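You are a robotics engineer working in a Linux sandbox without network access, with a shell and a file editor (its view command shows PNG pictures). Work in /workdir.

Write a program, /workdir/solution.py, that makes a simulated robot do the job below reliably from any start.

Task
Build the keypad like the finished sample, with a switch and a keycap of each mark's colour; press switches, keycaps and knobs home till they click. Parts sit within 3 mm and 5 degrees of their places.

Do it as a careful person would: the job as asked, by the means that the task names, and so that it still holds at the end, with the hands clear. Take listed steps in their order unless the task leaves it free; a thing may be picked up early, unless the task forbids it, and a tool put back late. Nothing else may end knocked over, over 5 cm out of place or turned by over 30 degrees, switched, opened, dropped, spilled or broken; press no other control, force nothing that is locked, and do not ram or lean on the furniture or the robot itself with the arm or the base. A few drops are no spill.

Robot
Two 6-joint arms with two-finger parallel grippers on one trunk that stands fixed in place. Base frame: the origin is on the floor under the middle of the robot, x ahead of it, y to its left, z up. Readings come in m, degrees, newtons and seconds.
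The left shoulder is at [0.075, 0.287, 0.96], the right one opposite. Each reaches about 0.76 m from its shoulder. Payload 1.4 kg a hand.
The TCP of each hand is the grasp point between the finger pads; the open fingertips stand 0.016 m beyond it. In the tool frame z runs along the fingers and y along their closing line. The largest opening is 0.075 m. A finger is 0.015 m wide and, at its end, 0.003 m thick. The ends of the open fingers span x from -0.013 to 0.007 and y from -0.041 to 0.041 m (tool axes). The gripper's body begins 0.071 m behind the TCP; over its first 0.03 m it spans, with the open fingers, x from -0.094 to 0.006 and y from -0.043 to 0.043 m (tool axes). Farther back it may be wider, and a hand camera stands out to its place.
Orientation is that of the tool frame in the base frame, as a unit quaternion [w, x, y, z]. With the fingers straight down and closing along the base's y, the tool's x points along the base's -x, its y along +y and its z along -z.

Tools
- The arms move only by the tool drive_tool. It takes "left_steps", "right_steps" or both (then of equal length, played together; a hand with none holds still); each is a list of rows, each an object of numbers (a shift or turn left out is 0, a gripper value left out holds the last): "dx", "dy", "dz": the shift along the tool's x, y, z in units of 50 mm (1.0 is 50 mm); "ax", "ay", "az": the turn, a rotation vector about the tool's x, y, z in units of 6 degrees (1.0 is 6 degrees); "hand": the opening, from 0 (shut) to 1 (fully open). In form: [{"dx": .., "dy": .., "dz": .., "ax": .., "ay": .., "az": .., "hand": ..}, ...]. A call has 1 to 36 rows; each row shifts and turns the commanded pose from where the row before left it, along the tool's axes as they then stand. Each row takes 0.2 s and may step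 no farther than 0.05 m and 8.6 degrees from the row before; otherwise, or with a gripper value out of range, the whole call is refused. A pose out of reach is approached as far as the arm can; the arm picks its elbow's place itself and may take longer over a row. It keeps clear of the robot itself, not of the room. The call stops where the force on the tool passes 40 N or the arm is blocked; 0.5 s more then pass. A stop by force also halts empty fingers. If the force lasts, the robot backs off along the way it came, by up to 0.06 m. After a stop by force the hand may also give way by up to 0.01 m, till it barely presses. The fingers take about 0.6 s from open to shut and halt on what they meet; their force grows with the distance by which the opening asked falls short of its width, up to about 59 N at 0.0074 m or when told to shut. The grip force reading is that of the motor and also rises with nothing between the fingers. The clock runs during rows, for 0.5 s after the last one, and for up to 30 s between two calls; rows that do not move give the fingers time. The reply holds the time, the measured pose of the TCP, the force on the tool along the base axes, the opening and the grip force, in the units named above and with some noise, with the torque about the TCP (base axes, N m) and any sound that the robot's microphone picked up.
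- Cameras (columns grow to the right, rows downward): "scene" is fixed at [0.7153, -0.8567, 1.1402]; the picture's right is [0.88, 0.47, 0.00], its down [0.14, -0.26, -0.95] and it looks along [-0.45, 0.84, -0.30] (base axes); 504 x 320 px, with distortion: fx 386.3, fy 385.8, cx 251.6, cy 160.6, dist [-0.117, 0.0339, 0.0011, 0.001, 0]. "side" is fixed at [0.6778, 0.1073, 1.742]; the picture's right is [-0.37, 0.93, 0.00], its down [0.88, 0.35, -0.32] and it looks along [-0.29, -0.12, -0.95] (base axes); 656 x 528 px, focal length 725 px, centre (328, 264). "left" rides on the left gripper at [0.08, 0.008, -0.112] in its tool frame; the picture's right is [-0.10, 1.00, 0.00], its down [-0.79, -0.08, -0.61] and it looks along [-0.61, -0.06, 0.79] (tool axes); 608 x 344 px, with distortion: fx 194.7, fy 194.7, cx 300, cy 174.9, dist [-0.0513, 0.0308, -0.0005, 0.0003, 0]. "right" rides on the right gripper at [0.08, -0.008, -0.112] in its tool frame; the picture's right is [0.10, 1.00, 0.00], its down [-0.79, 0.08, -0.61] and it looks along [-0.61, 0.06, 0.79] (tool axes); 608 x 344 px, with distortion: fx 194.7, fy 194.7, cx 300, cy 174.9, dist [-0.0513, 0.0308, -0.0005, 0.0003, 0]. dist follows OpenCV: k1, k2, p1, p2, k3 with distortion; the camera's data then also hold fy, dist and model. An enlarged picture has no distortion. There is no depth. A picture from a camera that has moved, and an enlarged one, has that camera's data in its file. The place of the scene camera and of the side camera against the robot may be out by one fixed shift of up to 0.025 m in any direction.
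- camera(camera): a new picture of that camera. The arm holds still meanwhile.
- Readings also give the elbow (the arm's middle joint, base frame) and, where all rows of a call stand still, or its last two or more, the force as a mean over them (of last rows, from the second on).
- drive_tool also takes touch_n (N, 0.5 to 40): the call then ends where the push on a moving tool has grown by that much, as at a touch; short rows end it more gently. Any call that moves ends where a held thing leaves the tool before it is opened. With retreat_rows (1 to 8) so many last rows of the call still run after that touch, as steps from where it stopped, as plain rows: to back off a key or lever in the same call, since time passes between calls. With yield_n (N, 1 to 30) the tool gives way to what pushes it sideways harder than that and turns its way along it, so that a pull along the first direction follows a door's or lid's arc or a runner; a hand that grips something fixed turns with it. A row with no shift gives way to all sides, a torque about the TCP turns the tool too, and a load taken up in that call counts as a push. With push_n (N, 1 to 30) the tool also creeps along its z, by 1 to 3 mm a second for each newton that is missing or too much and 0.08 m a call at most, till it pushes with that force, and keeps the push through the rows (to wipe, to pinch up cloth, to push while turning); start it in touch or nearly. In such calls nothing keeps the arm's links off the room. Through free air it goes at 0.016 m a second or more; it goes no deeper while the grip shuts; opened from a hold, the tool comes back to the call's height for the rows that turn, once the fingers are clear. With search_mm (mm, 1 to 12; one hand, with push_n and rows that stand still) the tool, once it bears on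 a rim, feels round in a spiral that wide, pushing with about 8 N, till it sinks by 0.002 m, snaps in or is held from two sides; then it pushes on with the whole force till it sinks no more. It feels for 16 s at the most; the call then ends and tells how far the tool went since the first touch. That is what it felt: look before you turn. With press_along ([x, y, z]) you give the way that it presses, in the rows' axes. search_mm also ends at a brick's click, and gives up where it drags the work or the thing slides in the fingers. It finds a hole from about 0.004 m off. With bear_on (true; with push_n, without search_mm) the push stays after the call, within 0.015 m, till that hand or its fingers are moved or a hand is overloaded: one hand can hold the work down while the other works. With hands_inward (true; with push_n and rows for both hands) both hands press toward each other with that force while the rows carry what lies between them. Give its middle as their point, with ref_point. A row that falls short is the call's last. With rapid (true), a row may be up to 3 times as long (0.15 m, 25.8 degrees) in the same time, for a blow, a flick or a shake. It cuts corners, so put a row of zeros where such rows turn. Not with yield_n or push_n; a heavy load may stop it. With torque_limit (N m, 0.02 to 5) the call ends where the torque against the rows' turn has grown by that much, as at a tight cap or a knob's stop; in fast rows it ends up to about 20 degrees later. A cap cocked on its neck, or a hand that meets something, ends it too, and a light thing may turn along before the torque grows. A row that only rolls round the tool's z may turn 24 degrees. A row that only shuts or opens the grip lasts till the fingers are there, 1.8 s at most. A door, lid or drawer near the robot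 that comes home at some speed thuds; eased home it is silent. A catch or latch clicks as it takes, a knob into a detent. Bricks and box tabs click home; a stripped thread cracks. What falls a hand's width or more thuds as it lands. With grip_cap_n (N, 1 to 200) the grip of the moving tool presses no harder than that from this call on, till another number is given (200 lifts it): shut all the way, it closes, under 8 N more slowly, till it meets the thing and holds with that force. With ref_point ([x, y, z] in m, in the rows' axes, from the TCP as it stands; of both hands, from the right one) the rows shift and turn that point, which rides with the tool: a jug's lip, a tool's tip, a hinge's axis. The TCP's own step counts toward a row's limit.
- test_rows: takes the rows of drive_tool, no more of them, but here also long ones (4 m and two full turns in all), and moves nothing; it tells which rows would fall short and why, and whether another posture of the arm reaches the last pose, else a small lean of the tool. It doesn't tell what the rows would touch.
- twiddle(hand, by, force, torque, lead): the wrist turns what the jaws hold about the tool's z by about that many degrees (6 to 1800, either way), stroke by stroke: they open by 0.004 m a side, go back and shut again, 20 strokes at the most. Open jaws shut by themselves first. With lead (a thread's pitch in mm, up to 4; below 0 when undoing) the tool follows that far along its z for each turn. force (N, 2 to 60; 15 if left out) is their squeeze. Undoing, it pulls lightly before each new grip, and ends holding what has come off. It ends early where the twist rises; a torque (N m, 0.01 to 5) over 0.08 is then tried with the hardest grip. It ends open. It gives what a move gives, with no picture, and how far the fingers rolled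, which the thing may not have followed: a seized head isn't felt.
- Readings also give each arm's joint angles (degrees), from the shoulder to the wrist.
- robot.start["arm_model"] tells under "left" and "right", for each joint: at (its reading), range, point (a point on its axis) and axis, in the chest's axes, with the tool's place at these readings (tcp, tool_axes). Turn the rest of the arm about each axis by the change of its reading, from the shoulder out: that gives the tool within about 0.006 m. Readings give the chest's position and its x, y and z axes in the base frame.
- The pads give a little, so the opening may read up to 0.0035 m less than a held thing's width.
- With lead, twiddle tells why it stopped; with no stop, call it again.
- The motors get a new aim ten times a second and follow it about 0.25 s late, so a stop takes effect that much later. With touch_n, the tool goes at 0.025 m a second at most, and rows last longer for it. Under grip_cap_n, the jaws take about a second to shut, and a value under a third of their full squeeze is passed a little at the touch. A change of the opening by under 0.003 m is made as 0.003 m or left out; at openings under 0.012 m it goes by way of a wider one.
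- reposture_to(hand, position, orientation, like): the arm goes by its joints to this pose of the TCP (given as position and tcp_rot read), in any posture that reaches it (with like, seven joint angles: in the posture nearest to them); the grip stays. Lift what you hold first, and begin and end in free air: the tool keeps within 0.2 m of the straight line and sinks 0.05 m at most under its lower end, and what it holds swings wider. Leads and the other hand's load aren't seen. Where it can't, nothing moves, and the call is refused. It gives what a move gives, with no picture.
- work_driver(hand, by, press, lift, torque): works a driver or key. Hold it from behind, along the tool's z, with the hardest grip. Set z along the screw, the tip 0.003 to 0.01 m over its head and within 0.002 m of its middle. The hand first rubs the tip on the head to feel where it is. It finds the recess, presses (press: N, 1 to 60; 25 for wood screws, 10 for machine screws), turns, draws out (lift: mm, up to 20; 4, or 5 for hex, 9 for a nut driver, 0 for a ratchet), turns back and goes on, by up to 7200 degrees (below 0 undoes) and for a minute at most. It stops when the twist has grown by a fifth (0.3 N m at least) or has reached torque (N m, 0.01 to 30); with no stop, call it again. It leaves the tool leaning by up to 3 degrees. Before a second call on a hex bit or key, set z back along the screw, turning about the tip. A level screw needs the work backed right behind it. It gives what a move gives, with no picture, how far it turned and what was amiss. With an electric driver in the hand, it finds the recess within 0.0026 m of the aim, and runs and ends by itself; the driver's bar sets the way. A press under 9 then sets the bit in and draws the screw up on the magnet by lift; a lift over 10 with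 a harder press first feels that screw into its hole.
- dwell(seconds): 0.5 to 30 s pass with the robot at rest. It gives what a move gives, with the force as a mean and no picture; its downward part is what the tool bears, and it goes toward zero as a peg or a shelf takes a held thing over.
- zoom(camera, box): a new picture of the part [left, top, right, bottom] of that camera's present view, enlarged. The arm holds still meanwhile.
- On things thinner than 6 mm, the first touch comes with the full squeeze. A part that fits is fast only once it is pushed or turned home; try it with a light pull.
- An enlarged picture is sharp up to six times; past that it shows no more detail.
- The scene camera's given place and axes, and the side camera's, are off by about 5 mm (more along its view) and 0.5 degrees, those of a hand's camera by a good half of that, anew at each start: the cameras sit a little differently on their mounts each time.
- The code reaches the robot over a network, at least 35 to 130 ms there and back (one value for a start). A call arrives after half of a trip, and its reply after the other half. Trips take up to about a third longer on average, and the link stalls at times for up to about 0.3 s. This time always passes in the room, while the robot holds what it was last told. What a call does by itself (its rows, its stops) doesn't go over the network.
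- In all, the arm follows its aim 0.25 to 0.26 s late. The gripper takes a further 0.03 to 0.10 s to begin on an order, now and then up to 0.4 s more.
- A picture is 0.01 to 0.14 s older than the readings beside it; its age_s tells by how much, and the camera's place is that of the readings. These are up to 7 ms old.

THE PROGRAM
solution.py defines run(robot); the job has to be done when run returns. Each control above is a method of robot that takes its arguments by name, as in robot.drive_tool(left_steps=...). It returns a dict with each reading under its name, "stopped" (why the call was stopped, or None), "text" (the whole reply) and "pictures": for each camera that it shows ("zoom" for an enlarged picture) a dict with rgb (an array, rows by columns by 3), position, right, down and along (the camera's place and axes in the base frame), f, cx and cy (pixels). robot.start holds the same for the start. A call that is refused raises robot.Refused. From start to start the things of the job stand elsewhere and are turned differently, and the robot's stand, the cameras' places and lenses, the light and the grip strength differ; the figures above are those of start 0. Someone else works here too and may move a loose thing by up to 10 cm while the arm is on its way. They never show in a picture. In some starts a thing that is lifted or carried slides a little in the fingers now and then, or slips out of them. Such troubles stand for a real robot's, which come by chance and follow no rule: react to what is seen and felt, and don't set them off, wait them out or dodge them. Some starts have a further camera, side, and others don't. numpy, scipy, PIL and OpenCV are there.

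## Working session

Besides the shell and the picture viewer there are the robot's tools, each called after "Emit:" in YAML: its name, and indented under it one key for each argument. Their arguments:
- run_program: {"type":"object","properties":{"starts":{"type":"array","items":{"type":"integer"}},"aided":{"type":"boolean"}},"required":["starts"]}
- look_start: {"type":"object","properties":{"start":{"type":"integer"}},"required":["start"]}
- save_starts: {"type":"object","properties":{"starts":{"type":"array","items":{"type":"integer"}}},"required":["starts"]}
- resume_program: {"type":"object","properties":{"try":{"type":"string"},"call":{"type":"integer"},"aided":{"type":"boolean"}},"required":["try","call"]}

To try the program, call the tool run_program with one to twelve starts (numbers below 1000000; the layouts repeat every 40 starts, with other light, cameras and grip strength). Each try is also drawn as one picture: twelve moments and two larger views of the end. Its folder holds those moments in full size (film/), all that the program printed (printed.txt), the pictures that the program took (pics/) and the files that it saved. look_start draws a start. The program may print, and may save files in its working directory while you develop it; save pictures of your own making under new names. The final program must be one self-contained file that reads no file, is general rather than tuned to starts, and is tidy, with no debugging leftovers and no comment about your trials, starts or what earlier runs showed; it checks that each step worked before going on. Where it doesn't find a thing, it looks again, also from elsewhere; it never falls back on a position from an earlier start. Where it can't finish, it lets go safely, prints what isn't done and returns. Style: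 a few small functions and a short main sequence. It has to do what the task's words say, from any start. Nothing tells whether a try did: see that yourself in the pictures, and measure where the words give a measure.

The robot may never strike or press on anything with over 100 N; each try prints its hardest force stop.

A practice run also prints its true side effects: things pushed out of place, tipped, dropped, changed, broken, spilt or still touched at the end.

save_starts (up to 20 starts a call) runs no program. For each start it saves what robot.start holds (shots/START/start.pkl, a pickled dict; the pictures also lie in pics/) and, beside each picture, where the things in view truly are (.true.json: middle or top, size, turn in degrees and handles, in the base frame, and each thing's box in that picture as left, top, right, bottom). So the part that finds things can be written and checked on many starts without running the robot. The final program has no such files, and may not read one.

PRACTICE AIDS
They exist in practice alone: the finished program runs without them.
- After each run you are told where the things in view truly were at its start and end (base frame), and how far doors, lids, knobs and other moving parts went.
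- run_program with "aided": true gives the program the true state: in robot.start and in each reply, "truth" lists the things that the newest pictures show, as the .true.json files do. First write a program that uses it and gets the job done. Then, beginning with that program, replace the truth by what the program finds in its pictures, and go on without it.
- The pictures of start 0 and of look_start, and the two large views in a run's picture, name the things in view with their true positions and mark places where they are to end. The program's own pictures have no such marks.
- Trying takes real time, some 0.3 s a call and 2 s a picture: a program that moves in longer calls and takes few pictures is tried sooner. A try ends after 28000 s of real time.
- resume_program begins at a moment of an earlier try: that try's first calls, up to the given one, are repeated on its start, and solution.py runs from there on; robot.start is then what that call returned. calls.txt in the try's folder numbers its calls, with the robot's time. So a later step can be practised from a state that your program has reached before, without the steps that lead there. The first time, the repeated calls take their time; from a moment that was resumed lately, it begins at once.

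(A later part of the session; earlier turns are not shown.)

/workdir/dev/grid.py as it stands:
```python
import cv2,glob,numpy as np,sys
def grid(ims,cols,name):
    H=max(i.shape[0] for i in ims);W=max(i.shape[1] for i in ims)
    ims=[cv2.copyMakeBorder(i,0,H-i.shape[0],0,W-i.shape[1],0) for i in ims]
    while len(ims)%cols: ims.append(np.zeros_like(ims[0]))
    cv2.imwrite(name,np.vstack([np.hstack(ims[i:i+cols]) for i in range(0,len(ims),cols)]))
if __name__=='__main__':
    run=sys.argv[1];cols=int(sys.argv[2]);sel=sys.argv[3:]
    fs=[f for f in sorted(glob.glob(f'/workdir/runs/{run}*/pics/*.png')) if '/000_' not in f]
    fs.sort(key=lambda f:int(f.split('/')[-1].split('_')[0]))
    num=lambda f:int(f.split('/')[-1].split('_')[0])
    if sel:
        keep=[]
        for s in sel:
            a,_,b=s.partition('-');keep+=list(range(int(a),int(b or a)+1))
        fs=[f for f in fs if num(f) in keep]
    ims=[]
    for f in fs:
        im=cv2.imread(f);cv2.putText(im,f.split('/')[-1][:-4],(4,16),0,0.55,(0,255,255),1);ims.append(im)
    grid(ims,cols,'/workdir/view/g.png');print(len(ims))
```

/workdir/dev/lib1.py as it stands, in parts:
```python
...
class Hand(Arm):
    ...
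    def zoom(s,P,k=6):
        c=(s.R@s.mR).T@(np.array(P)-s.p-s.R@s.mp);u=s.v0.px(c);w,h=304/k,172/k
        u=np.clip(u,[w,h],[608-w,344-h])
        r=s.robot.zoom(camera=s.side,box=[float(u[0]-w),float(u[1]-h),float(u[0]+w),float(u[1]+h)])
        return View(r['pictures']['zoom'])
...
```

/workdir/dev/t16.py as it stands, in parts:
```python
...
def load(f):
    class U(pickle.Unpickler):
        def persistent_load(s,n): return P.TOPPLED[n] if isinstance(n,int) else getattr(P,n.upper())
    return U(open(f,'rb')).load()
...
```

Emit:
run_program:
  starts: [6001,6006,6011,6014,6019,6022,6027,6031,6032,6039]
  aided: false

```text
start 6001: the program ran to its end; ended at 1008 s after 586 calls; force stops 0; side effects: none; picture: runs/040_start6001/film.png
truly, at the start (base frame, m): keypad case middle [0.562, 0.032, 0.768], turned -78.0 degrees; keypad bezel middle [0.405, 0.07, 0.754], turned -90.0 degrees; green key switch middle [0.359, 0.242, 0.758], turned -105.0 degrees; green keycap middle [0.601, -0.159, 0.755], turned 135.0 degrees; red key switch middle [0.405, 0.327, 0.758], turned -60.0 degrees; red keycap middle [0.485, 0.135, 0.755], turned 115.0 degrees; blue key switch middle [0.482, -0.005, 0.758], turned 56.0 degrees; blue keycap middle [0.434, 0.21, 0.755], turned 73.0 degrees; yellow key switch middle [0.356, 0.117, 0.758], turned -78.0 degrees; yellow keycap middle [0.471, 0.036, 0.755], turned 120.0 degrees; purple key switch middle [0.537, 0.185, 0.758], turned -90.0 degrees; purple keycap middle [0.514, -0.116, 0.755], turned -35.0 degrees; orange key switch middle [0.36, 0.402, 0.758], turned -118.0 degrees; orange keycap middle [0.441, -0.081, 0.755], turned 59.0 degrees; brass knob middle [0.469, 0.089, 0.758],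 turned -150.0 degrees; brass knob middle [0.357, -0.054, 0.758], turned 28.0 degrees
truly, at the end (base frame, m): keypad case middle [0.416, 0.286, 0.768], turned -78.0 degrees; keypad bezel middle [0.415, 0.286, 0.77], turned -78.0 degrees; green key switch middle [0.405, 0.332, 0.769], turned -166.0 degrees; green keycap middle [0.405, 0.332, 0.777], turned 13.0 degrees; red key switch middle [0.409, 0.314, 0.769], turned -168.0 degrees; red keycap middle [0.409, 0.314, 0.777], turned 103.0 degrees; blue key switch middle [0.413, 0.295, 0.769], turned 12.0 degrees; blue keycap middle [0.413, 0.295, 0.777], turned 13.0 degrees; yellow key switch middle [0.418, 0.276, 0.769], turned -168.0 degrees; yellow keycap middle [0.418, 0.276, 0.777], turned 102.0 degrees; purple key switch middle [0.422, 0.258, 0.769], turned -169.0 degrees; purple keycap middle [0.422, 0.258, 0.777], turned 11.0 degrees; orange key switch middle [0.426, 0.239, 0.769], turned -167.0 degrees; orange keycap middle [0.426, 0.239, 0.777], turned 13.0 degrees; brass knob middle [0.399, 0.36, 0.782], turned -106.0 degrees; brass knob middle [0.432, 0.211, 0.782], turned 72.0 degrees

start 6006: the program ran to its end; ended at 1289 s after 711 calls; force stops 1, the hardest at 40 N; side effects: none; picture: runs/040_start6006/film.png
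truly, at the start (base frame, m): keypad case middle [0.574, -0.115, 0.768], turned -85.0 degrees; keypad bezel middle [0.378, 0.127, 0.754], turned 83.0 degrees; green key switch middle [0.582, 0.022, 0.758], turned 74.0 degrees; green keycap middle [0.502, 0.062, 0.755], turned -70.0 degrees; red key switch middle [0.448, 0.227, 0.758], turned 85.0 degrees; red keycap middle [0.489, -0.154, 0.755], turned 64.0 degrees; blue key switch middle [0.356, -0.055, 0.758], turned -134.0 degrees; blue keycap middle [0.361, -0.141, 0.755], turned 179.0 degrees; yellow key switch middle [0.457, -0.099, 0.758], turned 105.0 degrees; yellow keycap middle [0.422, -0.016, 0.755], turned -74.0 degrees; purple key switch middle [0.405, 0.27, 0.758], turned -171.0 degrees; purple keycap middle [0.437, -0.236, 0.755], turned -65.0 degrees; orange key switch middle [0.547, 0.058, 0.758], turned -19.0 degrees; orange keycap middle [0.406, -0.061, 0.755], turned 13.0 degrees; brass knob middle [0.404, -0.162, 0.758], turned 72.0 degrees; brass knob middle [0.594, -0.246, 0.758], turned 60.0 degrees
truly, at the end (base frame, m): keypad case middle [0.418, 0.017, 0.768], turned -110.0 degrees; keypad bezel middle [0.417, 0.017, 0.77], turned 70.0 degrees; green key switch middle [0.434, 0.061, 0.769], turned -21.0 degrees; green keycap middle [0.434, 0.061, 0.777], turned 160.0 degrees; red key switch middle [0.427, 0.044, 0.769], turned -22.0 degrees; red keycap middle [0.427, 0.044, 0.777], turned 158.0 degrees; blue key switch middle [0.421, 0.026, 0.769], turned -110.0 degrees; blue keycap middle [0.421, 0.026, 0.777], turned 161.0 degrees; yellow key switch middle [0.414, 0.008, 0.769], turned 159.0 degrees; yellow keycap middle [0.414, 0.008, 0.777], turned 70.0 degrees; purple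 key switch middle [0.408, -0.01, 0.769], turned 160.0 degrees; purple keycap middle [0.408, -0.01, 0.777], turned -20.0 degrees; orange key switch middle [0.401, -0.028, 0.769], turned 70.0 degrees; orange keycap middle [0.401, -0.028, 0.777], turned -21.0 degrees; brass knob middle [0.391, -0.054, 0.782], turned 42.0 degrees; brass knob middle [0.444, 0.088, 0.782], turned 10.0 degrees
brass knob: it is not in its seat

start 6011: the program ran to its end; ended at 2932 s after 1153 calls; force stops 0; side effects: none; picture: runs/040_start6011/film.png
truly, at the start (base frame, m): keypad case middle [0.575, 0.075, 0.768], turned -92.0 degrees; keypad bezel middle [0.469, 0.103, 0.754], turned -91.0 degrees; green key switch middle [0.458, 0.319, 0.758], turned -85.0 degrees; green keycap middle [0.516, -0.075, 0.755], turned 97.0 degrees; red key switch middle [0.483, 0.269, 0.758], turned 124.0 degrees; red keycap middle [0.549, -0.194, 0.755], turned 131.0 degrees; blue key switch middle [0.522, 0.104, 0.758], turned 127.0 degrees; blue keycap middle [0.448, -0.017, 0.755], turned 77.0 degrees; yellow key switch middle [0.497, 0.355, 0.758], turned -142.0 degrees; yellow keycap middle [0.595, -0.05, 0.755], turned 81.0 degrees; purple key switch middle [0.516, -0.023, 0.758], turned 153.0 degrees; purple keycap middle [0.415, -0.141, 0.755], turned -154.0 degrees; orange key switch middle [0.411, -0.064, 0.758], turned 79.0 degrees; orange keycap middle [0.636, -0.018, 0.755], turned 57.0 degrees; brass knob middle [0.464, 0.223, 0.758], turned -95.0 degrees; brass knob middle [0.486, -0.181, 0.758], turned -60.0 degrees
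truly, at the end (base frame, m): keypad case middle [0.44, 0.31, 0.768], turned -93.0 degrees; keypad bezel middle [0.44, 0.31, 0.77], turned -93.0 degrees; green key switch middle [0.443, 0.358, 0.769], turned -93.0 degrees; green keycap middle [0.443, 0.358, 0.777], turned -3.0 degrees; red key switch middle [0.442, 0.339, 0.769], turned -5.0 degrees; red keycap middle [0.442, 0.339, 0.777], turned -3.0 degrees; blue key switch middle [0.441, 0.32, 0.769], turned 85.0 degrees; blue keycap middle [0.441, 0.32, 0.777], turned 87.0 degrees; yellow key switch middle [0.439, 0.301, 0.769], turned -92.0 degrees; yellow keycap middle [0.439, 0.301, 0.777], turned -93.0 degrees; purple key switch middle [0.438, 0.282, 0.769], turned 88.0 degrees; purple keycap middle [0.438, 0.282, 0.777], turned 177.0 degrees; orange key switch middle [0.437, 0.263, 0.769], turned -2.0 degrees; orange keycap middle [0.437, 0.263, 0.777], turned 87.0 degrees; brass knob middle [0.531, 0.204, 0.76], turned 177.0 degrees; brass knob middle [0.444, 0.386, 0.782], turned -138.0 degrees
yellow switch: it does not go in
brass knob: it is not where it was seen
brass knob: it is not where it was seen
brass knob: the hand does not get round it
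brass knob: it is not where it was seen
brass knob: it is not where it was seen
brass knob: it is not where it was seen
brass knob: it is not where it was seen
brass knob: it is not where it was seen
brass knob: it is not where it was seen
brass knob: it is not where it was seen
brass knob: it is not where it was seen
brass knob: it is not where it was seen
brass knob: it is not to be seen
brass knob: it is not where it was seen
Not done: brass knob

start 6014: the program ran to its end; ended at 1229 s after 720 calls; force stops 1, the hardest at 40 N; side effects: none; picture: runs/040_start6014/film.png
truly, at the start (base frame, m): keypad case middle [0.592, -0.068, 0.768], turned -170.0 degrees; keypad bezel middle [0.513, -0.146, 0.754], turned 0.0 degrees; green key switch middle [0.409, 0.077, 0.758], turned -101.0 degrees; green keycap middle [0.509, -0.307, 0.755], turned 78.0 degrees; red key switch middle [0.401, 0.22, 0.758], turned 116.0 degrees; red keycap middle [0.634, -0.331, 0.755], turned 154.0 degrees; blue key switch middle [0.413, 0.148, 0.758], turned 117.0 degrees; blue keycap middle [0.418, -0.031, 0.755], turned -161.0 degrees; yellow key switch middle [0.565, 0.014, 0.758], turned 167.0 degrees; yellow keycap middle [0.488, 0.037, 0.755], turned 19.0 degrees; purple key switch middle [0.475, 0.092, 0.758], turned 128.0 degrees; purple keycap middle [0.549, -0.305, 0.755], turned 94.0 degrees; orange key switch middle [0.503, -0.228, 0.758], turned 75.0 degrees; orange keycap middle [0.645, -0.149, 0.755], turned 113.0 degrees; brass knob middle [0.458, -0.077, 0.758], turned -144.0 degrees; brass knob middle [0.62, -0.219, 0.758], turned 78.0 degrees
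truly, at the end (base frame, m): keypad case middle [0.502, -0.239, 0.768], turned -170.0 degrees; keypad bezel middle [0.503, -0.24, 0.77], turned 10.0 degrees; green key switch middle [0.549, -0.231, 0.769], turned -169.0 degrees; green keycap middle [0.549, -0.231, 0.777], turned 100.0 degrees; red key switch middle [0.53, -0.234, 0.769], turned 11.0 degrees; red keycap middle [0.53, -0.234, 0.777], turned -169.0 degrees; blue key switch middle [0.512, -0.238, 0.769], turned 10.0 degrees; blue keycap middle [0.512, -0.238, 0.777], turned -169.0 degrees; yellow key switch middle [0.493, -0.241, 0.769], turned 100.0 degrees; yellow keycap middle [0.493, -0.241, 0.777], turned 10.0 degrees; purple key switch middle [0.474, -0.245, 0.769], turned 10.0 degrees; purple keycap middle [0.474, -0.245, 0.777], turned 10.0 degrees; orange key switch middle [0.455, -0.248, 0.769], turned 10.0 degrees; orange keycap middle [0.455, -0.248, 0.777], turned 100.0 degrees; brass knob middle [0.428, -0.253, 0.782], turned 150.0 degrees; brass knob middle [0.577, -0.226, 0.782], turned 43.0 degrees
red keycap: it slipped out of the fingers

start 6019: the program ran to its end; ended at 1120 s after 610 calls; force stops 0; side effects: none; picture: runs/040_start6019/film.png
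truly, at the start (base frame, m): keypad case middle [0.52, 0.12, 0.768], turned -90.0 degrees; keypad bezel middle [0.387, 0.187, 0.754], turned -95.0 degrees; green key switch middle [0.455, 0.118, 0.758], turned -176.0 degrees; green keycap middle [0.465, -0.135, 0.755], turned -75.0 degrees; red key switch middle [0.419, 0.451, 0.758], turned 33.0 degrees; red keycap middle [0.436, 0.028, 0.755], turned 177.0 degrees; blue key switch middle [0.451, 0.248, 0.758], turned 47.0 degrees; blue keycap middle [0.479, -0.005, 0.755], turned -128.0 degrees; yellow key switch middle [0.405, 0.352, 0.758], turned 91.0 degrees; yellow keycap middle [0.458, 0.193, 0.755], turned 134.0 degrees; purple key switch middle [0.37, 0.316, 0.758], turned 60.0 degrees; purple keycap middle [0.366, -0.005, 0.755], turned 129.0 degrees; orange key switch middle [0.582, 0.15, 0.758], turned 100.0 degrees; orange keycap middle [0.434, -0.058, 0.755], turned -102.0 degrees; brass knob middle [0.58, 0.11, 0.758], turned 72.0 degrees; brass knob middle [0.402, -0.103, 0.758], turned 52.0 degrees
truly, at the end (base frame, m): keypad case middle [0.519, 0.12, 0.768], turned -90.0 degrees; keypad bezel middle [0.519, 0.12, 0.77], turned -89.0 degrees; green key switch middle [0.519, 0.168, 0.769], turned 90.0 degrees; green keycap middle [0.519, 0.168, 0.777], turned 0.0 degrees; red key switch middle [0.519, 0.149, 0.769], turned -178.0 degrees; red keycap middle [0.519, 0.149, 0.777], turned -90.0 degrees; blue key switch middle [0.519, 0.13, 0.769], turned -179.0 degrees; blue keycap middle [0.519, 0.13, 0.777], turned 180.0 degrees; yellow key switch middle [0.519, 0.111, 0.769], turned 1.0 degrees; yellow keycap middle [0.519, 0.111, 0.777], turned -90.0 degrees; purple key switch middle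 [0.519, 0.092, 0.769], turned 2.0 degrees; purple keycap middle [0.519, 0.092, 0.777], turned 1.0 degrees; orange key switch middle [0.52, 0.073, 0.769], turned 0.0 degrees; orange keycap middle [0.52, 0.073, 0.777], turned -179.0 degrees; brass knob middle [0.52, 0.044, 0.782], turned 58.0 degrees; brass knob middle [0.519, 0.196, 0.782], turned 5.0 degrees
brass knob: it does not go in

start 6022: the program ran to its end; ended at 1181 s after 679 calls; force stops 0; side effects: none; picture: runs/040_start6022/film.png
truly, at the start (base frame, m): keypad case middle [0.535, -0.008, 0.768], turned 126.0 degrees; keypad bezel middle [0.406, -0.046, 0.754], turned -91.0 degrees; green key switch middle [0.39, 0.151, 0.758], turned 128.0 degrees; green keycap middle [0.639, -0.299, 0.755], turned -67.0 degrees; red key switch middle [0.448, 0.343, 0.758], turned -24.0 degrees; red keycap middle [0.528, -0.296, 0.755], turned -53.0 degrees; blue key switch middle [0.503, -0.174, 0.758], turned -59.0 degrees; blue keycap middle [0.5, -0.132, 0.755], turned 87.0 degrees; yellow key switch middle [0.443, 0.295, 0.758], turned -96.0 degrees; yellow keycap middle [0.455, -0.126, 0.755], turned 1.0 degrees; purple key switch middle [0.355, -0.08, 0.758], turned 65.0 degrees; purple keycap middle [0.551, -0.159, 0.755], turned -151.0 degrees; orange key switch middle [0.353, 0.043, 0.758], turned -73.0 degrees; orange keycap middle [0.55, -0.226, 0.755], turned 159.0 degrees; brass knob middle [0.378, -0.187, 0.758], turned -138.0 degrees; brass knob middle [0.6, -0.206, 0.758], turned -169.0 degrees
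truly, at the end (base frame, m): keypad case middle [0.44, -0.244, 0.768], turned -174.0 degrees; keypad bezel middle [0.44, -0.244, 0.77], turned -174.0 degrees; green key switch middle [0.487, -0.239, 0.769], turned -84.0 degrees; green keycap middle [0.487, -0.239, 0.777], turned -172.0 degrees; red key switch middle [0.468, -0.241, 0.769], turned 7.0 degrees; red keycap middle [0.468, -0.241, 0.777], turned 7.0 degrees; blue key switch middle [0.449, -0.243, 0.769], turned -83.0 degrees; blue keycap middle [0.449, -0.243, 0.777], turned 96.0 degrees; yellow key switch middle [0.43, -0.245, 0.769], turned -174.0 degrees; yellow keycap middle [0.43, -0.245, 0.777], turned 6.0 degrees; purple key switch middle [0.411, -0.247, 0.769], turned 96.0 degrees; purple keycap middle [0.411, -0.247, 0.777], turned 96.0 degrees; orange key switch middle [0.392, -0.25, 0.769], turned -84.0 degrees; orange keycap middle [0.392, -0.25, 0.777], turned 96.0 degrees; brass knob middle [0.515, -0.236, 0.782], turned 142.0 degrees; brass knob middle [0.364, -0.253, 0.782], turned 94.0 degrees

start 6027: the program ran to its end; ended at 902 s after 527 calls; force stops 0; side effects: none; picture: runs/040_start6027/film.png
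truly, at the start (base frame, m): keypad case middle [0.494, 0.188, 0.768], turned -167.0 degrees; keypad bezel middle [0.355, 0.12, 0.754], turned -90.0 degrees; green key switch middle [0.318, 0.342, 0.758], turned 80.0 degrees; green keycap middle [0.302, -0.066, 0.755], turned -95.0 degrees; red key switch middle [0.357, 0.337, 0.758], turned 110.0 degrees; red keycap middle [0.394, -0.081, 0.755], turned 21.0 degrees; blue key switch middle [0.338, 0.294, 0.758], turned -39.0 degrees; blue keycap middle [0.518, -0.011, 0.755], turned 49.0 degrees; yellow key switch middle [0.343, 0.432, 0.758], turned 145.0 degrees; yellow keycap middle [0.51, 0.057, 0.755], turned -140.0 degrees; purple key switch middle [0.461, 0.098, 0.758], turned 43.0 degrees; purple keycap middle [0.512, 0.103, 0.755], turned -25.0 degrees; orange key switch middle [0.298, 0.052, 0.758], turned 26.0 degrees; orange keycap middle [0.449, 0.049, 0.755], turned 49.0 degrees; brass knob middle [0.394, 0.275, 0.758], turned -121.0 degrees; brass knob middle [0.316, 0.01, 0.758], turned -142.0 degrees
truly, at the end (base frame, m): keypad case middle [0.494, 0.188, 0.768], turned -167.0 degrees; keypad bezel middle [0.494, 0.187, 0.77], turned 13.0 degrees; green key switch middle [0.54, 0.198, 0.769], turned 102.0 degrees; green keycap middle [0.54, 0.198, 0.777], turned 13.0 degrees; red key switch middle [0.522, 0.194, 0.769], turned 102.0 degrees; red keycap middle [0.522, 0.194, 0.777], turned 103.0 degrees; blue key switch middle [0.503, 0.19, 0.769], turned 13.0 degrees; blue keycap middle [0.503, 0.19, 0.777], turned 103.0 degrees; yellow key switch middle [0.485, 0.186, 0.769], turned -167.0 degrees; yellow keycap middle [0.485, 0.186, 0.777], turned -77.0 degrees; purple key switch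 middle [0.466, 0.181, 0.769], turned 13.0 degrees; purple keycap middle [0.466, 0.181, 0.777], turned 13.0 degrees; orange key switch middle [0.447, 0.177, 0.769], turned 12.0 degrees; orange keycap middle [0.447, 0.177, 0.777], turned 13.0 degrees; brass knob middle [0.42, 0.171, 0.782], turned 131.0 degrees; brass knob middle [0.568, 0.204, 0.782], turned 172.0 degrees

start 6031: the program ran to its end; ended at 1215 s after 676 calls; force stops 0; side effects: none; picture: runs/040_start6031/film.png
truly, at the start (base frame, m): keypad case middle [0.616, -0.015, 0.768], turned -77.0 degrees; keypad bezel middle [0.455, -0.03, 0.754], turned -90.0 degrees; green key switch middle [0.386, 0.085, 0.758], turned -104.0 degrees; green keycap middle [0.653, -0.193, 0.755], turned 92.0 degrees; red key switch middle [0.38, -0.042, 0.758], turned -91.0 degrees; red keycap middle [0.525, -0.13, 0.755], turned -12.0 degrees; blue key switch middle [0.493, 0.287, 0.758], turned -62.0 degrees; blue keycap middle [0.462, -0.168, 0.755], turned -16.0 degrees; yellow key switch middle [0.489, 0.151, 0.758], turned 82.0 degrees; yellow keycap middle [0.519, -0.184, 0.755], turned -13.0 degrees; purple key switch middle [0.483, 0.201, 0.758], turned -15.0 degrees; purple keycap middle [0.537, -0.024, 0.755], turned 176.0 degrees; orange key switch middle [0.544, 0.034, 0.758], turned -74.0 degrees; orange keycap middle [0.564, -0.316, 0.755], turned 74.0 degrees; brass knob middle [0.615, -0.142, 0.758], turned -47.0 degrees; brass knob middle [0.452, -0.241, 0.758], turned 41.0 degrees
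truly, at the end (base frame, m): keypad case middle [0.409, 0.195, 0.768], turned -97.0 degrees; keypad bezel middle [0.409, 0.195, 0.77], turned -97.0 degrees; green key switch middle [0.415, 0.242, 0.769], turned 173.0 degrees; green keycap middle [0.415, 0.242, 0.777], turned -97.0 degrees; red key switch middle [0.412, 0.223, 0.769], turned 173.0 degrees; red keycap middle [0.412, 0.223, 0.777], turned -7.0 degrees; blue key switch middle [0.41, 0.204, 0.769], turned -95.0 degrees; blue keycap middle [0.41, 0.204, 0.777], turned 173.0 degrees; yellow key switch middle [0.408, 0.185, 0.769], turned 83.0 degrees; yellow keycap middle [0.408, 0.185, 0.777], turned -7.0 degrees; purple key switch middle [0.405, 0.167, 0.769], turned -97.0 degrees; purple keycap middle [0.405, 0.167, 0.777], turned 83.0 degrees; orange key switch middle [0.403, 0.148, 0.769], turned -97.0 degrees; orange keycap middle [0.403, 0.148, 0.777], turned 83.0 degrees; brass knob middle [0.4, 0.12, 0.782], turned 174.0 degrees; brass knob middle [0.418, 0.27, 0.782], turned -113.0 degrees

start 6032: the program ran to its end; ended at 922 s after 528 calls; force stops 0; side effects: none; picture: runs/040_start6032/film.png
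truly, at the start (base frame, m): keypad case middle [0.42, 0.02, 0.768], turned -90.0 degrees; keypad bezel middle [0.289, 0.004, 0.754], turned -91.0 degrees; green key switch middle [0.25, 0.147, 0.758], turned 83.0 degrees; green keycap middle [0.496, 0.038, 0.755], turned -129.0 degrees; red key switch middle [0.312, 0.26, 0.758], turned 102.0 degrees; red keycap middle [0.477, -0.163, 0.755], turned -171.0 degrees; blue key switch middle [0.331, 0.152, 0.758], turned 121.0 degrees; blue keycap middle [0.356, 0.043, 0.755], turned 60.0 degrees; yellow key switch middle [0.29, 0.159, 0.758], turned 19.0 degrees; yellow keycap middle [0.364, -0.123, 0.755], turned -44.0 degrees; purple key switch middle [0.254, 0.204, 0.758], turned -31.0 degrees; purple keycap middle [0.441, -0.2, 0.755], turned -177.0 degrees; orange key switch middle [0.351, -0.011, 0.758], turned -112.0 degrees; orange keycap middle [0.282, -0.237, 0.755], turned 127.0 degrees; brass knob middle [0.364, 0.101, 0.758], turned 18.0 degrees; brass knob middle [0.264, -0.189, 0.758], turned -70.0 degrees
truly, at the end (base frame, m): keypad case middle [0.42, 0.02, 0.768], turned -90.0 degrees; keypad bezel middle [0.421, 0.02, 0.77], turned -90.0 degrees; green key switch middle [0.42, 0.068, 0.769], turned -2.0 degrees; green keycap middle [0.42, 0.068, 0.777], turned -90.0 degrees; red key switch middle [0.42, 0.049, 0.769], turned 90.0 degrees; red keycap middle [0.42, 0.049, 0.777], turned -90.0 degrees; blue key switch middle [0.42, 0.03, 0.769], turned 90.0 degrees; blue keycap middle [0.42, 0.03, 0.777], turned 0.0 degrees; yellow key switch middle [0.42, 0.011, 0.769], turned 0.0 degrees; yellow keycap middle [0.42, 0.011, 0.777], turned 90.0 degrees; purple key switch middle [0.42, -0.009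, 0.769], turned -179.0 degrees; purple keycap middle [0.42, -0.009, 0.777], turned -180.0 degrees; orange key switch middle [0.42, -0.028, 0.769], turned 0.0 degrees; orange keycap middle [0.42, -0.028, 0.777], turned 90.0 degrees; brass knob middle [0.421, 0.096, 0.782], turned -73.0 degrees; brass knob middle [0.42, -0.056, 0.782], turned -129.0 degrees

start 6039: the program ran to its end; ended at 1083 s after 617 calls; force stops 0; side effects: none; picture: runs/040_start6039/film.png
truly, at the start (base frame, m): keypad case middle [0.561, 0.081, 0.768], turned -89.0 degrees; keypad bezel middle [0.472, 0.05, 0.754], turned -77.0 degrees; green key switch middle [0.613, 0.17, 0.758], turned -174.0 degrees; green keycap middle [0.43, 0.063, 0.755], turned 64.0 degrees; red key switch middle [0.406, 0.426, 0.758], turned -106.0 degrees; red keycap middle [0.384, 0.118, 0.755], turned -8.0 degrees; blue key switch middle [0.49, 0.195, 0.758], turned 10.0 degrees; blue keycap middle [0.391, -0.078, 0.755], turned -145.0 degrees; yellow key switch middle [0.437, 0.298, 0.758], turned 69.0 degrees; yellow keycap middle [0.627, 0.076, 0.755], turned 156.0 degrees; purple key switch middle [0.448, 0.398, 0.758], turned -9.0 degrees; purple keycap middle [0.542, -0.152, 0.755], turned -33.0 degrees; orange key switch middle [0.41, 0.172, 0.758], turned -70.0 degrees; orange keycap middle [0.502, -0.105, 0.755], turned 39.0 degrees; brass knob middle [0.629, -0.049, 0.758], turned -72.0 degrees; brass knob middle [0.49, -0.215, 0.758], turned 72.0 degrees
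truly, at the end (base frame, m): keypad case middle [0.414, 0.253, 0.768], turned -91.0 degrees; keypad bezel middle [0.413, 0.253, 0.77], turned -91.0 degrees; green key switch middle [0.415, 0.301, 0.769], turned 89.0 degrees; green keycap middle [0.415, 0.301, 0.777], turned 0.0 degrees; red key switch middle [0.414, 0.282, 0.769], turned 179.0 degrees; red keycap middle [0.414, 0.282, 0.777], turned 0.0 degrees; blue key switch middle [0.414, 0.263, 0.768], turned 0.0 degrees; blue keycap middle [0.414, 0.263, 0.777], turned -90.0 degrees; yellow key switch middle [0.414, 0.243, 0.769], turned 90.0 degrees; yellow keycap middle [0.414, 0.243, 0.777], turned 90.0 degrees; purple key switch middle [0.414, 0.224, 0.769], turned -90.0 degrees; purple keycap middle [0.414, 0.224, 0.777], turned -90.0 degrees; orange key switch middle [0.413, 0.205, 0.769], turned 89.0 degrees; orange keycap middle [0.413, 0.205, 0.777], turned -91.0 degrees; brass knob middle [0.413, 0.177, 0.782], turned 138.0 degrees; brass knob middle [0.415, 0.329, 0.782], turned -77.0 degrees
```

View /workdir/runs/040_start6011/film.png

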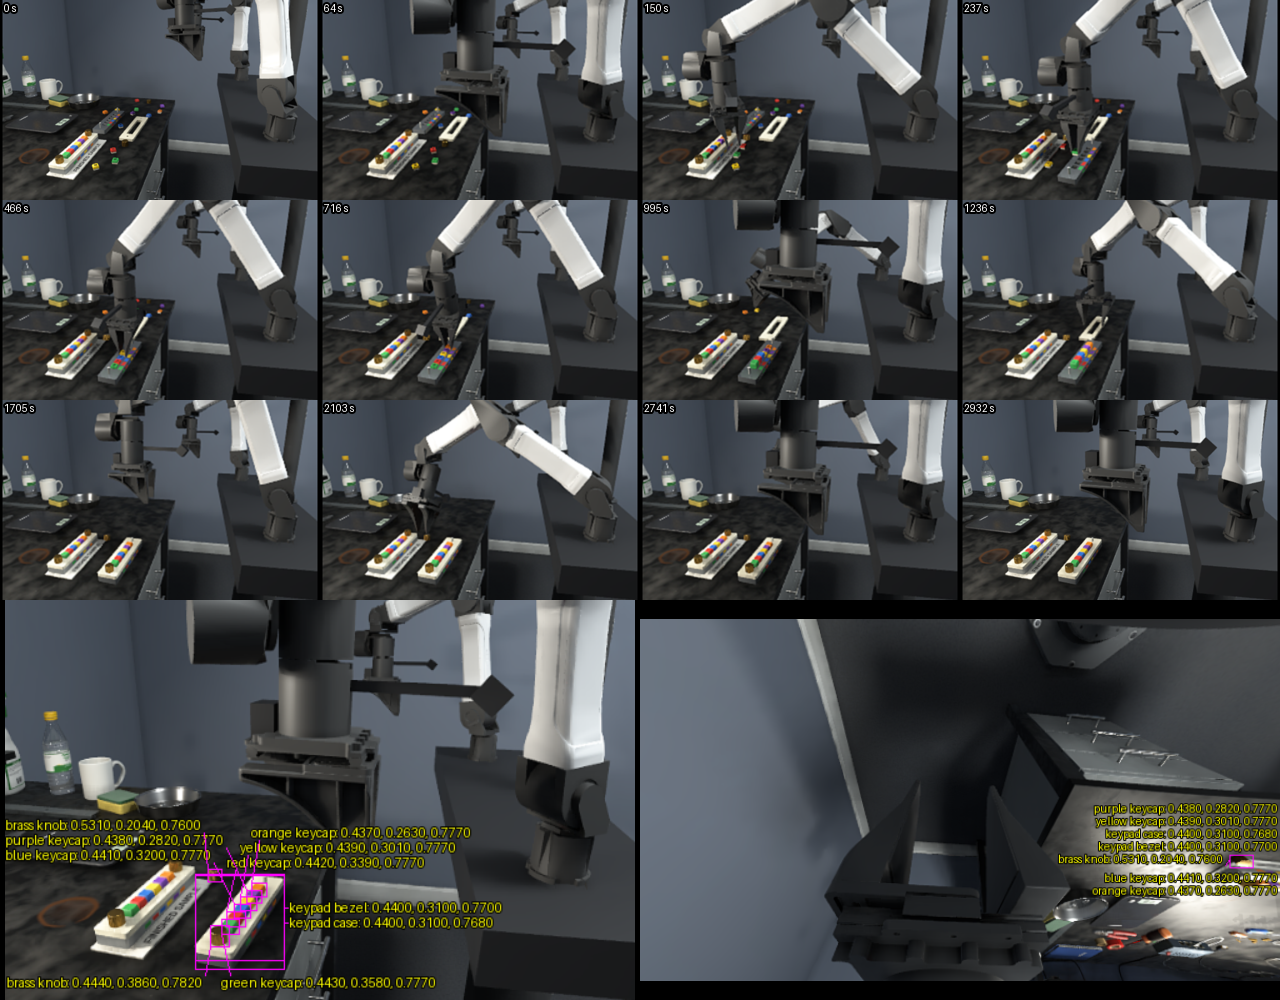

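```bash
cd /workdir; cat runs/040_start6011/printed.txt; ls runs/040_start6011/pics | wc -l; ls runs/040_start6011/pics | sed -n '1,6p'; cat dev/replay.py | head -60; cat dev/show.py
```

```text
yellow switch: it does not go in
brass knob: it is not where it was seen
brass knob: it is not where it was seen
brass knob: the hand does not get round it
brass knob: it is not where it was seen
brass knob: it is not where it was seen
brass knob: it is not where it was seen
brass knob: it is not where it was seen
brass knob: it is not where it was seen
brass knob: it is not where it was seen
brass knob: it is not where it was seen
brass knob: it is not where it was seen
brass knob: it is not where it was seen
brass knob: it is not to be seen
brass knob: it is not where it was seen
Not done: brass knob
830
000_left.json
000_left.png
000_right.json
000_right.png
000_scene.json
000_scene.png
import sys,glob,json,pickle,numpy as np,cv2,prog as P
from scipy.spatial.transform import Rotation
def jpose(j): return P.Pose(j['position'],Rotation.from_matrix(np.array([j['right'],j['down'],j['along']]).T).as_matrix())
def load(f):
    class U(pickle.Unpickler):
        def persistent_load(s,n): return getattr(P,n.upper())
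    return U(open(f,'rb')).load()
def views(d):
    """(call, bench, step, view) for each zoom after the first snapshot"""
    calls=[int(l.split()[0]) for l in open(d+'/calls.txt') if l.strip().endswith('zoom')]
    fs=sorted(glob.glob(d+'/pics/*zoom.json'),key=lambda f:int(f.split('/')[-1].split('_')[0]))
    st=sorted(int(f.split('/')[-1][:-4]) for f in glob.glob(d+'/st/*.pkl'))
    cur=None
    for c,f in zip(calls,fs):
        s=[k for k in st if k<c]
        if not s: continue
        if cur!=s[-1]: cur=s[-1];b,k=load(d+f'/st/{cur}.pkl')
        j=json.load(open(f));j['rgb']=cv2.imread(f[:-4]+'png')[:,:,::-1].copy()
        yield c,b,k,j,f
import cv2,glob,sys,os
from grid import grid
d=sorted(glob.glob('/workdir/runs/*'))[-1] if sys.argv[1]=='-' else glob.glob(f'/workdir/runs/{sys.argv[1]}*')[0]
cols=int(sys.argv[2]);fs=[]
for p in sys.argv[3:]: fs+=[f for f in sorted(glob.glob(d+'/'+p)) if '/000_' not in f or '000' in p]
ims=[]
for f in fs:
    im=cv2.imread(f);k=min(1,608/im.shape[1],346/im.shape[0])*float(os.environ.get('K',1));im=cv2.resize(im,None,fx=k,fy=k,interpolation=cv2.INTER_AREA)
    cv2.putText(im,f.split('/')[-1][:-4],(4,16),0,0.55,(0,255,255),1);ims.append(im)
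grid(ims,cols,'/workdir/view/g.png');print(d,len(ims))
```

```bash
cd /workdir; python3 - <<'EOF'
import glob,json,numpy as np
d='runs/040_start6011'
calls=[l.split() for l in open(d+'/calls.txt') if l.strip().endswith('zoom')]
fs=sorted(glob.glob(d+'/pics/*zoom.json'),key=lambda f:int(f.split('/')[-1].split('_')[0]))
print(len(calls),len(fs))
for c,f in zip(calls,fs):
    if 1290<float(c[1])<2150:
        j=json.load(open(f));p=np.array(j['position']);a=np.array(j['along']);g=p+a*(0.76-p[2])/a[2]
        print(c[0],c[1],f.split('/')[-1][:3],'cam',(p*1000).round().astype(int),'at',(g[:2]*1000).round().astype(int),'f',round(j['f']))
EOF
```

```text
411 411
711 1308.7 770 cam [353  19 937] at [508  40] f 420
714 1313.8 773 cam [352  16 894] at [470  32] f 1160
716 1317.0 775 cam [353  12 879] at [453  27] f 1162
720 1327.1 779 cam [444 458 946] at [436 325] f 343
722 1331.0 781 cam [446 466 938] at [438 339] f 769
724 1334.3 783 cam [446 465 929] at [440 343] f 770
726 1337.7 785 cam [446 465 921] at [441 348] f 770
733 1350.2 792 cam [444 462 949] at [436 327] f 767
735 1353.8 794 cam [540 277 940] at [538 142] f 420
738 1359.8 797 cam [533 281 912] at [531 166] f 1161
741 1366.1 800 cam [421 207 893] at [751 185] f 324
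743 1376.1 803 cam [398 215 984] at [835 189] f 324
745 1385.0 805 cam [338 120 997] at [705  91] f 324
747 1393.8 807 cam [ 368  363 1003] at [714 348] f 324
749 1403.0 809 cam [ 294  245 1027] at [526 227] f 324
752 1416.4 812 cam [360 -45 991] at [797 -19] f 324
755 1429.7 815 cam [ 266   28 1003] at [625  -4] f 324
757 1436.4 817 cam [ 211  107 1024] at [446  84] f 324
760 1449.4 821 cam [ 279  -34 1015] at [576 -14] f 324
763 1461.2 824 cam [ 212  364 1028] at [446 354] f 324
765 1468.5 826 cam [ 292  479 1023] at [567 474] f 324
768 1479.7 829 cam [ 359 -166 1014] at [ 658 -145] f 324
770 1486.5 831 cam [ 226 -175 1035] at [ 424 -161] f 324
772 1494.9 833 cam [ 407 -294 1003] at [ 769 -270] f 324
774 1501.7 835 cam [ 305 -314 1033] at [ 499 -295] f 324
777 1514.5 838 cam [421 265 881] at [711 104] f 572
779 1521.5 840 cam [454 107 907] at [629 299] f 572
781 1531.5 843 cam [576 260 954] at [502 144] f 420
784 1541.9 846 cam [403 256 807] at [641 147] f 1158
787 1546.4 849 cam [418 208 897] at [773 186] f 324
789 1559.9 851 cam [567 246 952] at [519 156] f 573
792 1567.8 854 cam [578 301 860] at [520 174] f 1160
794 1571.0 856 cam [574 302 852] at [522 183] f 1161
796 1574.2 858 cam [571 300 851] at [524 179] f 1158
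798 1577.4 860 cam [568 302 851] at [519 185] f 1160
801 1585.4 863 cam [420 208 893] at [749 189] f 324
803 1594.6 865 cam [397 216 984] at [844 192] f 324
805 1603.5 867 cam [335 117 994] at [704  91] f 324
807 1612.1 869 cam [ 370  362 1000] at [720 349] f 324
809 1621.0 872 cam [ 294  244 1026] at [527 226] f 324
811 1629.8 874 cam [ 269   29 1003] at [628  -3] f 324
814 1643.2 877 cam [360 -46 992] at [794 -19] f 324
817 1658.4 880 cam [430 112 887] at [719 356] f 572
820 1665.0 883 cam [429 131 804] at [675 285] f 1160
823 1670.0 886 cam [423 209 896] at [786 188] f 324
825 1679.1 888 cam [398 217 982] at [843 192] f 324
827 1687.9 890 cam [337 119 995] at [708  90] f 324
829 1696.5 892 cam [ 368  364 1001] at [719 348] f 324
831 1705.5 895 cam [ 295  244 1027] at [531 224] f 324
834 1718.8 898 cam [360 -46 991] at [790 -20] f 324
837 1732.4 901 cam [ 268   31 1002] at [626  -1] f 324
839 1739.5 903 cam [ 215  108 1026] at [452  84] f 324
842 1752.4 906 cam [ 282  -32 1014] at [575 -13] f 324
845 1764.2 909 cam [ 213  363 1028] at [447 352] f 324
847 1771.7 911 cam [ 293  480 1021] at [569 475] f 324
850 1783.0 914 cam [ 358 -169 1016] at [ 657 -147] f 324
852 1790.0 916 cam [ 227 -173 1035] at [ 423 -159] f 324
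854 1798.6 919 cam [ 410 -296 1004] at [ 769 -270] f 324
856 1805.7 921 cam [ 307 -313 1034] at [ 500 -294] f 324
859 1818.5 924 cam [397 219 875] at [793 189] f 572
861 1822.2 926 cam [424 213 896] at [782 192] f 324
863 1831.4 928 cam [399 217 984] at [842 194] f 324
865 1840.3 930 cam [337 118 995] at [706  89] f 324
867 1849.1 932 cam [ 369  364 1001] at [721 350] f 324
869 1858.4 934 cam [ 295  245 1024] at [526 228] f 324
872 1872.1 937 cam [360 -46 990] at [791 -18] f 324
875 1887.3 940 cam [442 126 912] at [641 286] f 572
877 1896.5 943 cam [574 263 951] at [502 145] f 420
879 1900.1 945 cam [567 263 944] at [497 151] f 420
882 1907.8 948 cam [575 314 850] at [507 147] f 1160
885 1915.5 951 cam [424 209 893] at [754 190] f 324
887 1924.8 953 cam [399 216 981] at [839 191] f 324
889 1935.8 955 cam [451  99 878] at [674 363] f 571
891 1940.6 957 cam [423 208 892] at [759 189] f 324
893 1949.8 959 cam [399 217 983] at [840 189] f 324
895 1958.3 961 cam [338 120 996] at [707  89] f 324
897 1966.6 963 cam [ 370  363 1004] at [724 345] f 324
899 1975.3 965 cam [ 295  249 1026] at [530 228] f 324
902 1988.1 968 cam [361 -47 990] at [787 -20] f 324
905 2001.1 972 cam [ 268   30 1003] at [624  -3] f 324
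907 2007.7 974 cam [ 213  108 1025] at [447  83] f 324
910 2020.6 977 cam [ 280  -35 1015] at [574 -17] f 324
913 2031.9 980 cam [ 214  362 1028] at [446 352] f 324
915 2039.2 982 cam [ 292  481 1021] at [568 475] f 324
918 2051.3 985 cam [ 359 -167 1015] at [ 656 -145] f 324
920 2058.2 987 cam [ 229 -175 1035] at [ 425 -160] f 324
922 2066.6 989 cam [ 410 -294 1004] at [ 763 -270] f 324
924 2073.6 991 cam [ 308 -315 1034] at [ 499 -296] f 324
927 2085.7 994 cam [441 165 934] at [603 236] f 420
929 2091.7 996 cam [404 178 865] at [738 227] f 572
933 2102.7 100 cam [512  67 845] at [572 296] f 1158
936 2109.2 100 cam [422 196 890] at [763 178] f 324
938 2118.6 100 cam [399 215 981] at [838 193] f 324
940 2127.4 100 cam [338 118 994] at [708  90] f 324
942 2136.1 101 cam [372 366 999] at [723 348] f 324
944 2144.6 101 cam [ 296  249 1026] at [528 228] f 324
```

```bash
cd /workdir/dev; python3 show.py 040_start6011 3 'pics/794_*png' 'pics/797_*png' 'pics/800_*png' 'pics/803_*png' 'pics/838_*png' 'pics/840_*png' 'pics/843_*png' 'pics/846_*png' 'pics/851_*png' 'pics/854_*png' 'pics/860_*png' 'pics/880_*png'
```

```text
/workdir/runs/040_start6011 12
```

View /workdir/view/g.png

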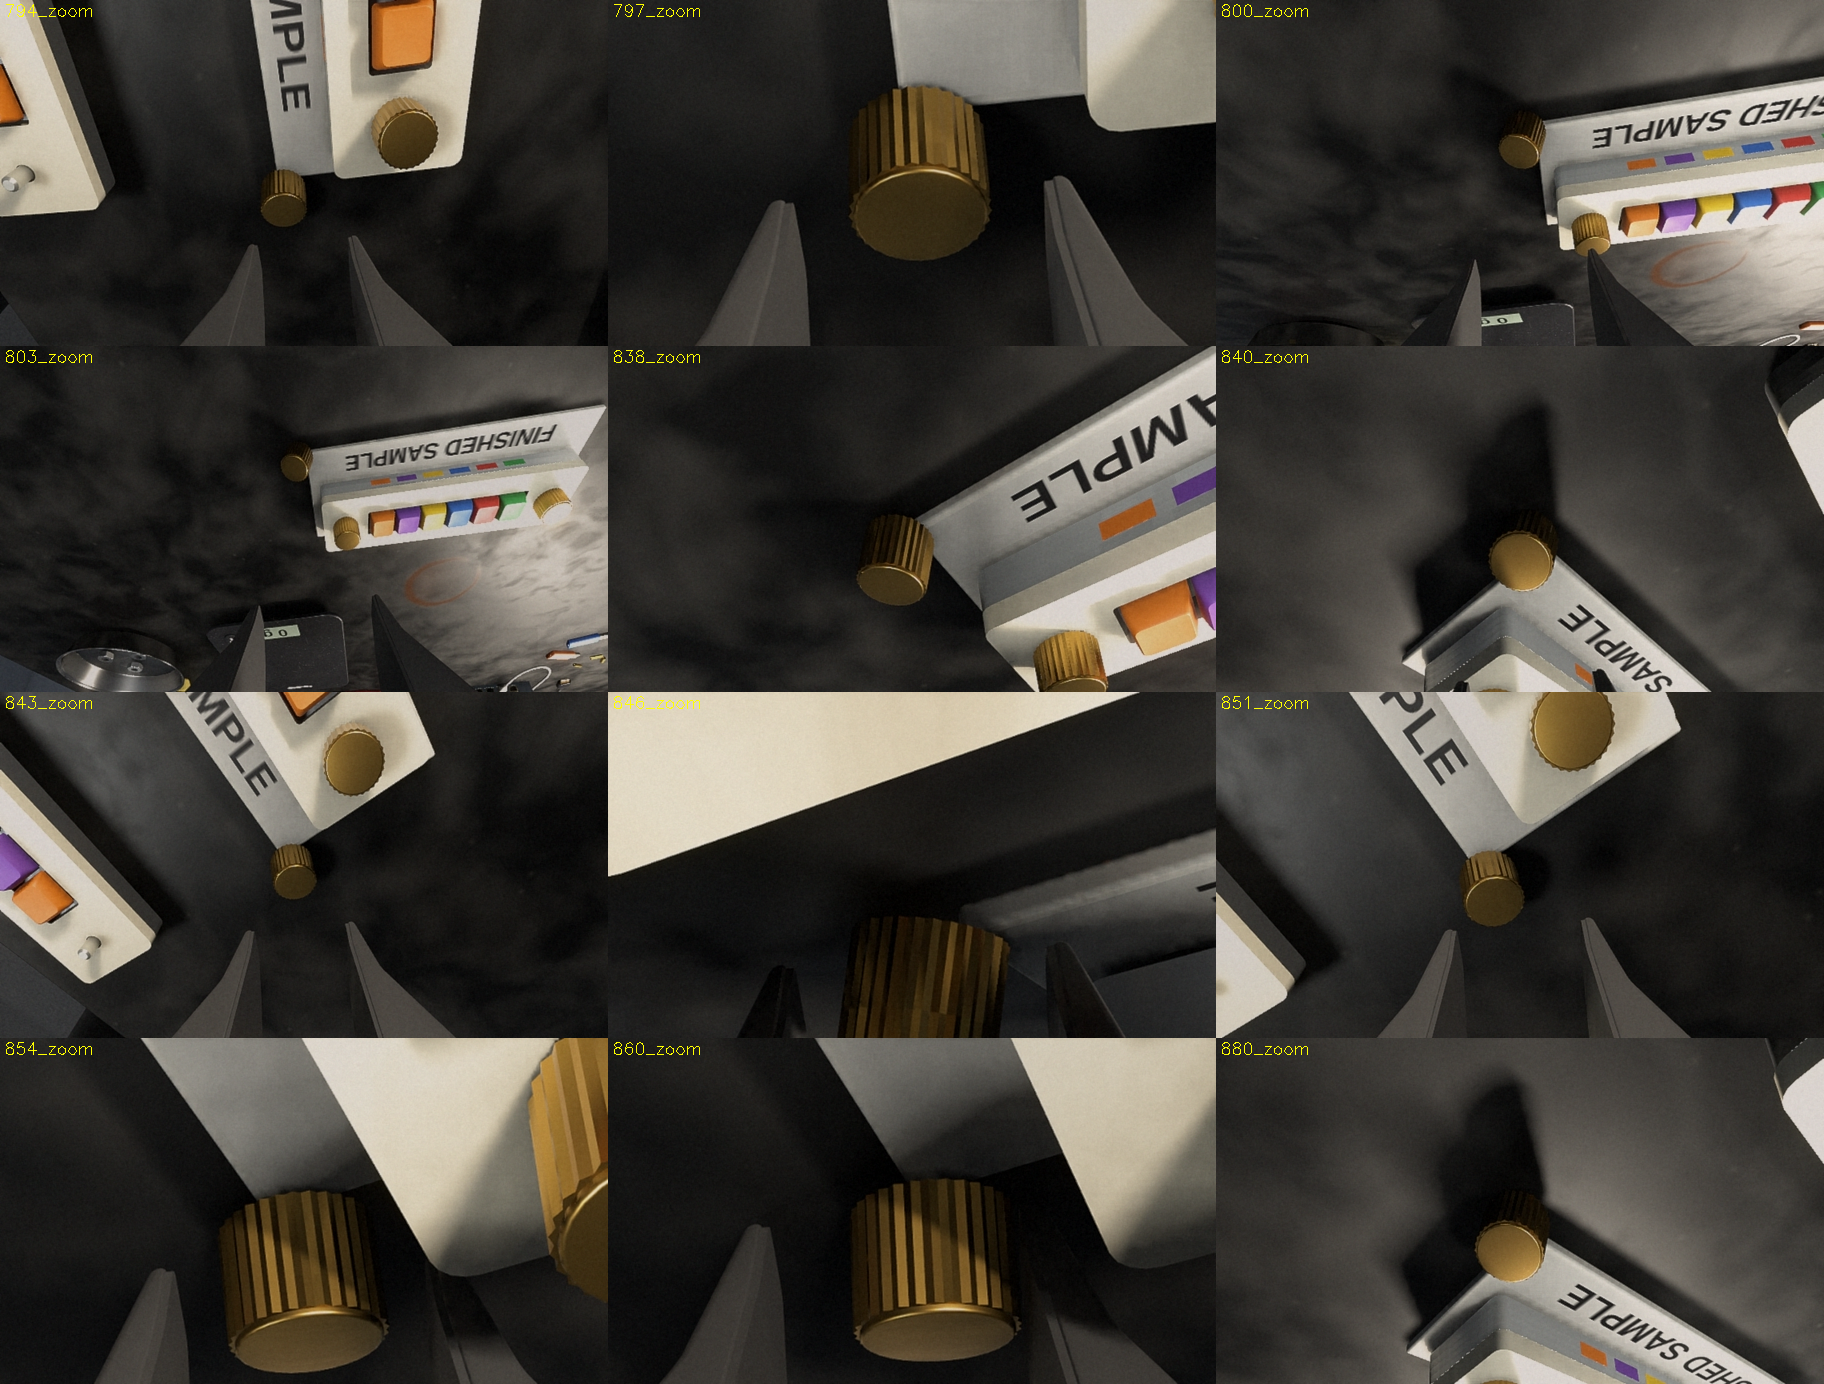

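```bash
cd /workdir; python3 - <<'EOF'
import glob,json,numpy as np
d='runs/040_start6011'
calls=[l.split() for l in open(d+'/calls.txt') if l.strip().endswith('zoom')]
fs=sorted(glob.glob(d+'/pics/*zoom.json'),key=lambda f:int(f.split('/')[-1].split('_')[0]))
for c,f in zip(calls,fs):
    if 60<float(c[1])<260:
        j=json.load(open(f));p=np.array(j['position']);a=np.array(j['along']);g=p+a*(0.76-p[2])/a[2]
        print(c[0],c[1],f.split('/')[-1][:3],'cam',(p*1000).round().astype(int),'at',(g[:2]*1000).round().astype(int),'f',round(j['f']))
EOF
```

```text
41 67.5 049 cam [ 371  317 1002] at [710 299] f 324
43 73.8 052 cam [379 231 940] at [540 217] f 420
46 78.8 055 cam [378 228 894] at [497 218] f 1160
48 82.0 058 cam [380 224 878] at [478 217] f 1162
58 100.2 071 cam [436 332 938] at [511 214] f 420
61 105.0 075 cam [434 336 900] at [497 245] f 1160
63 108.3 077 cam [437 334 883] at [491 253] f 1162
73 124.0 089 cam [447 393 943] at [459 258] f 420
76 128.7 093 cam [446 397 905] at [458 291] f 1161
78 131.9 095 cam [450 396 885] at [459 304] f 1162
80 135.1 098 cam [451 395 886] at [459 303] f 1161
90 150.5 110 cam [443 421 946] at [536 306] f 420
93 155.1 113 cam [441 419 901] at [514 335] f 1160
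95 158.3 115 cam [446 418 884] at [506 343] f 1162
97 161.5 118 cam [447 418 882] at [505 344] f 1162
99 164.7 120 cam [447 416 883] at [506 342] f 1162
110 185.0 133 cam [465 192 921] at [741 104] f 343
113 190.8 137 cam [454 149 879] at [671 137] f 381
115 194.1 139 cam [456 151 862] at [643 141] f 381
117 197.3 141 cam [455 150 862] at [640 139] f 381
120 201.0 145 cam [449 152 897] at [667 145] f 346
122 206.6 147 cam [321 393 922] at [587 380] f 346
132 218.1 158 cam [325 394 905] at [574 379] f 344
134 222.9 161 cam [518 386 946] at [517 246] f 420
137 227.8 164 cam [519 378 903] at [519 273] f 1161
139 231.0 166 cam [520 376 887] at [518 284] f 1161
143 236.7 171 cam [442 431 937] at [435 304] f 343
145 239.7 173 cam [445 440 915] at [440 328] f 769
147 242.9 175 cam [448 436 907] at [440 331] f 770
149 246.1 177 cam [449 436 899] at [442 337] f 770
156 258.1 185 cam [448 436 946] at [436 303] f 767
```

```bash
cd /workdir/dev; K=0.8 python3 show.py 040_start6011 3 'pics/049_*png' 'pics/052_*png' 'pics/058_*png' 'pics/071_*png' 'pics/089_*png' 'pics/110_*png' 'pics/133_*png' 'pics/145_*png' 'pics/161_*png' 'pics/000_scene.png' 'pics/000_side.png'; ls /workdir/runs/040_start6011/pics | grep -v zoom | head; python3 -c "
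import json;print([ (t['name'] if 'name' in t else t) for t in (lambda j: j if isinstance(j,list) else j.get('things',j))(json.load(open('/workdir/shots/11/pics/000_scene.true.json')))][:40])"
```

```text
/workdir/runs/040_start6011 11
000_left.json
000_left.png
000_right.json
000_right.png
000_scene.json
000_scene.png
000_side.json
000_side.png
['keypad case', 'keypad bezel', 'green key switch', 'green keycap', 'red key switch', 'red keycap', 'blue key switch', 'blue keycap', 'yellow key switch', 'yellow keycap', 'purple key switch', 'purple keycap', 'orange key switch', 'orange keycap', 'brass knob', 'brass knob']
```

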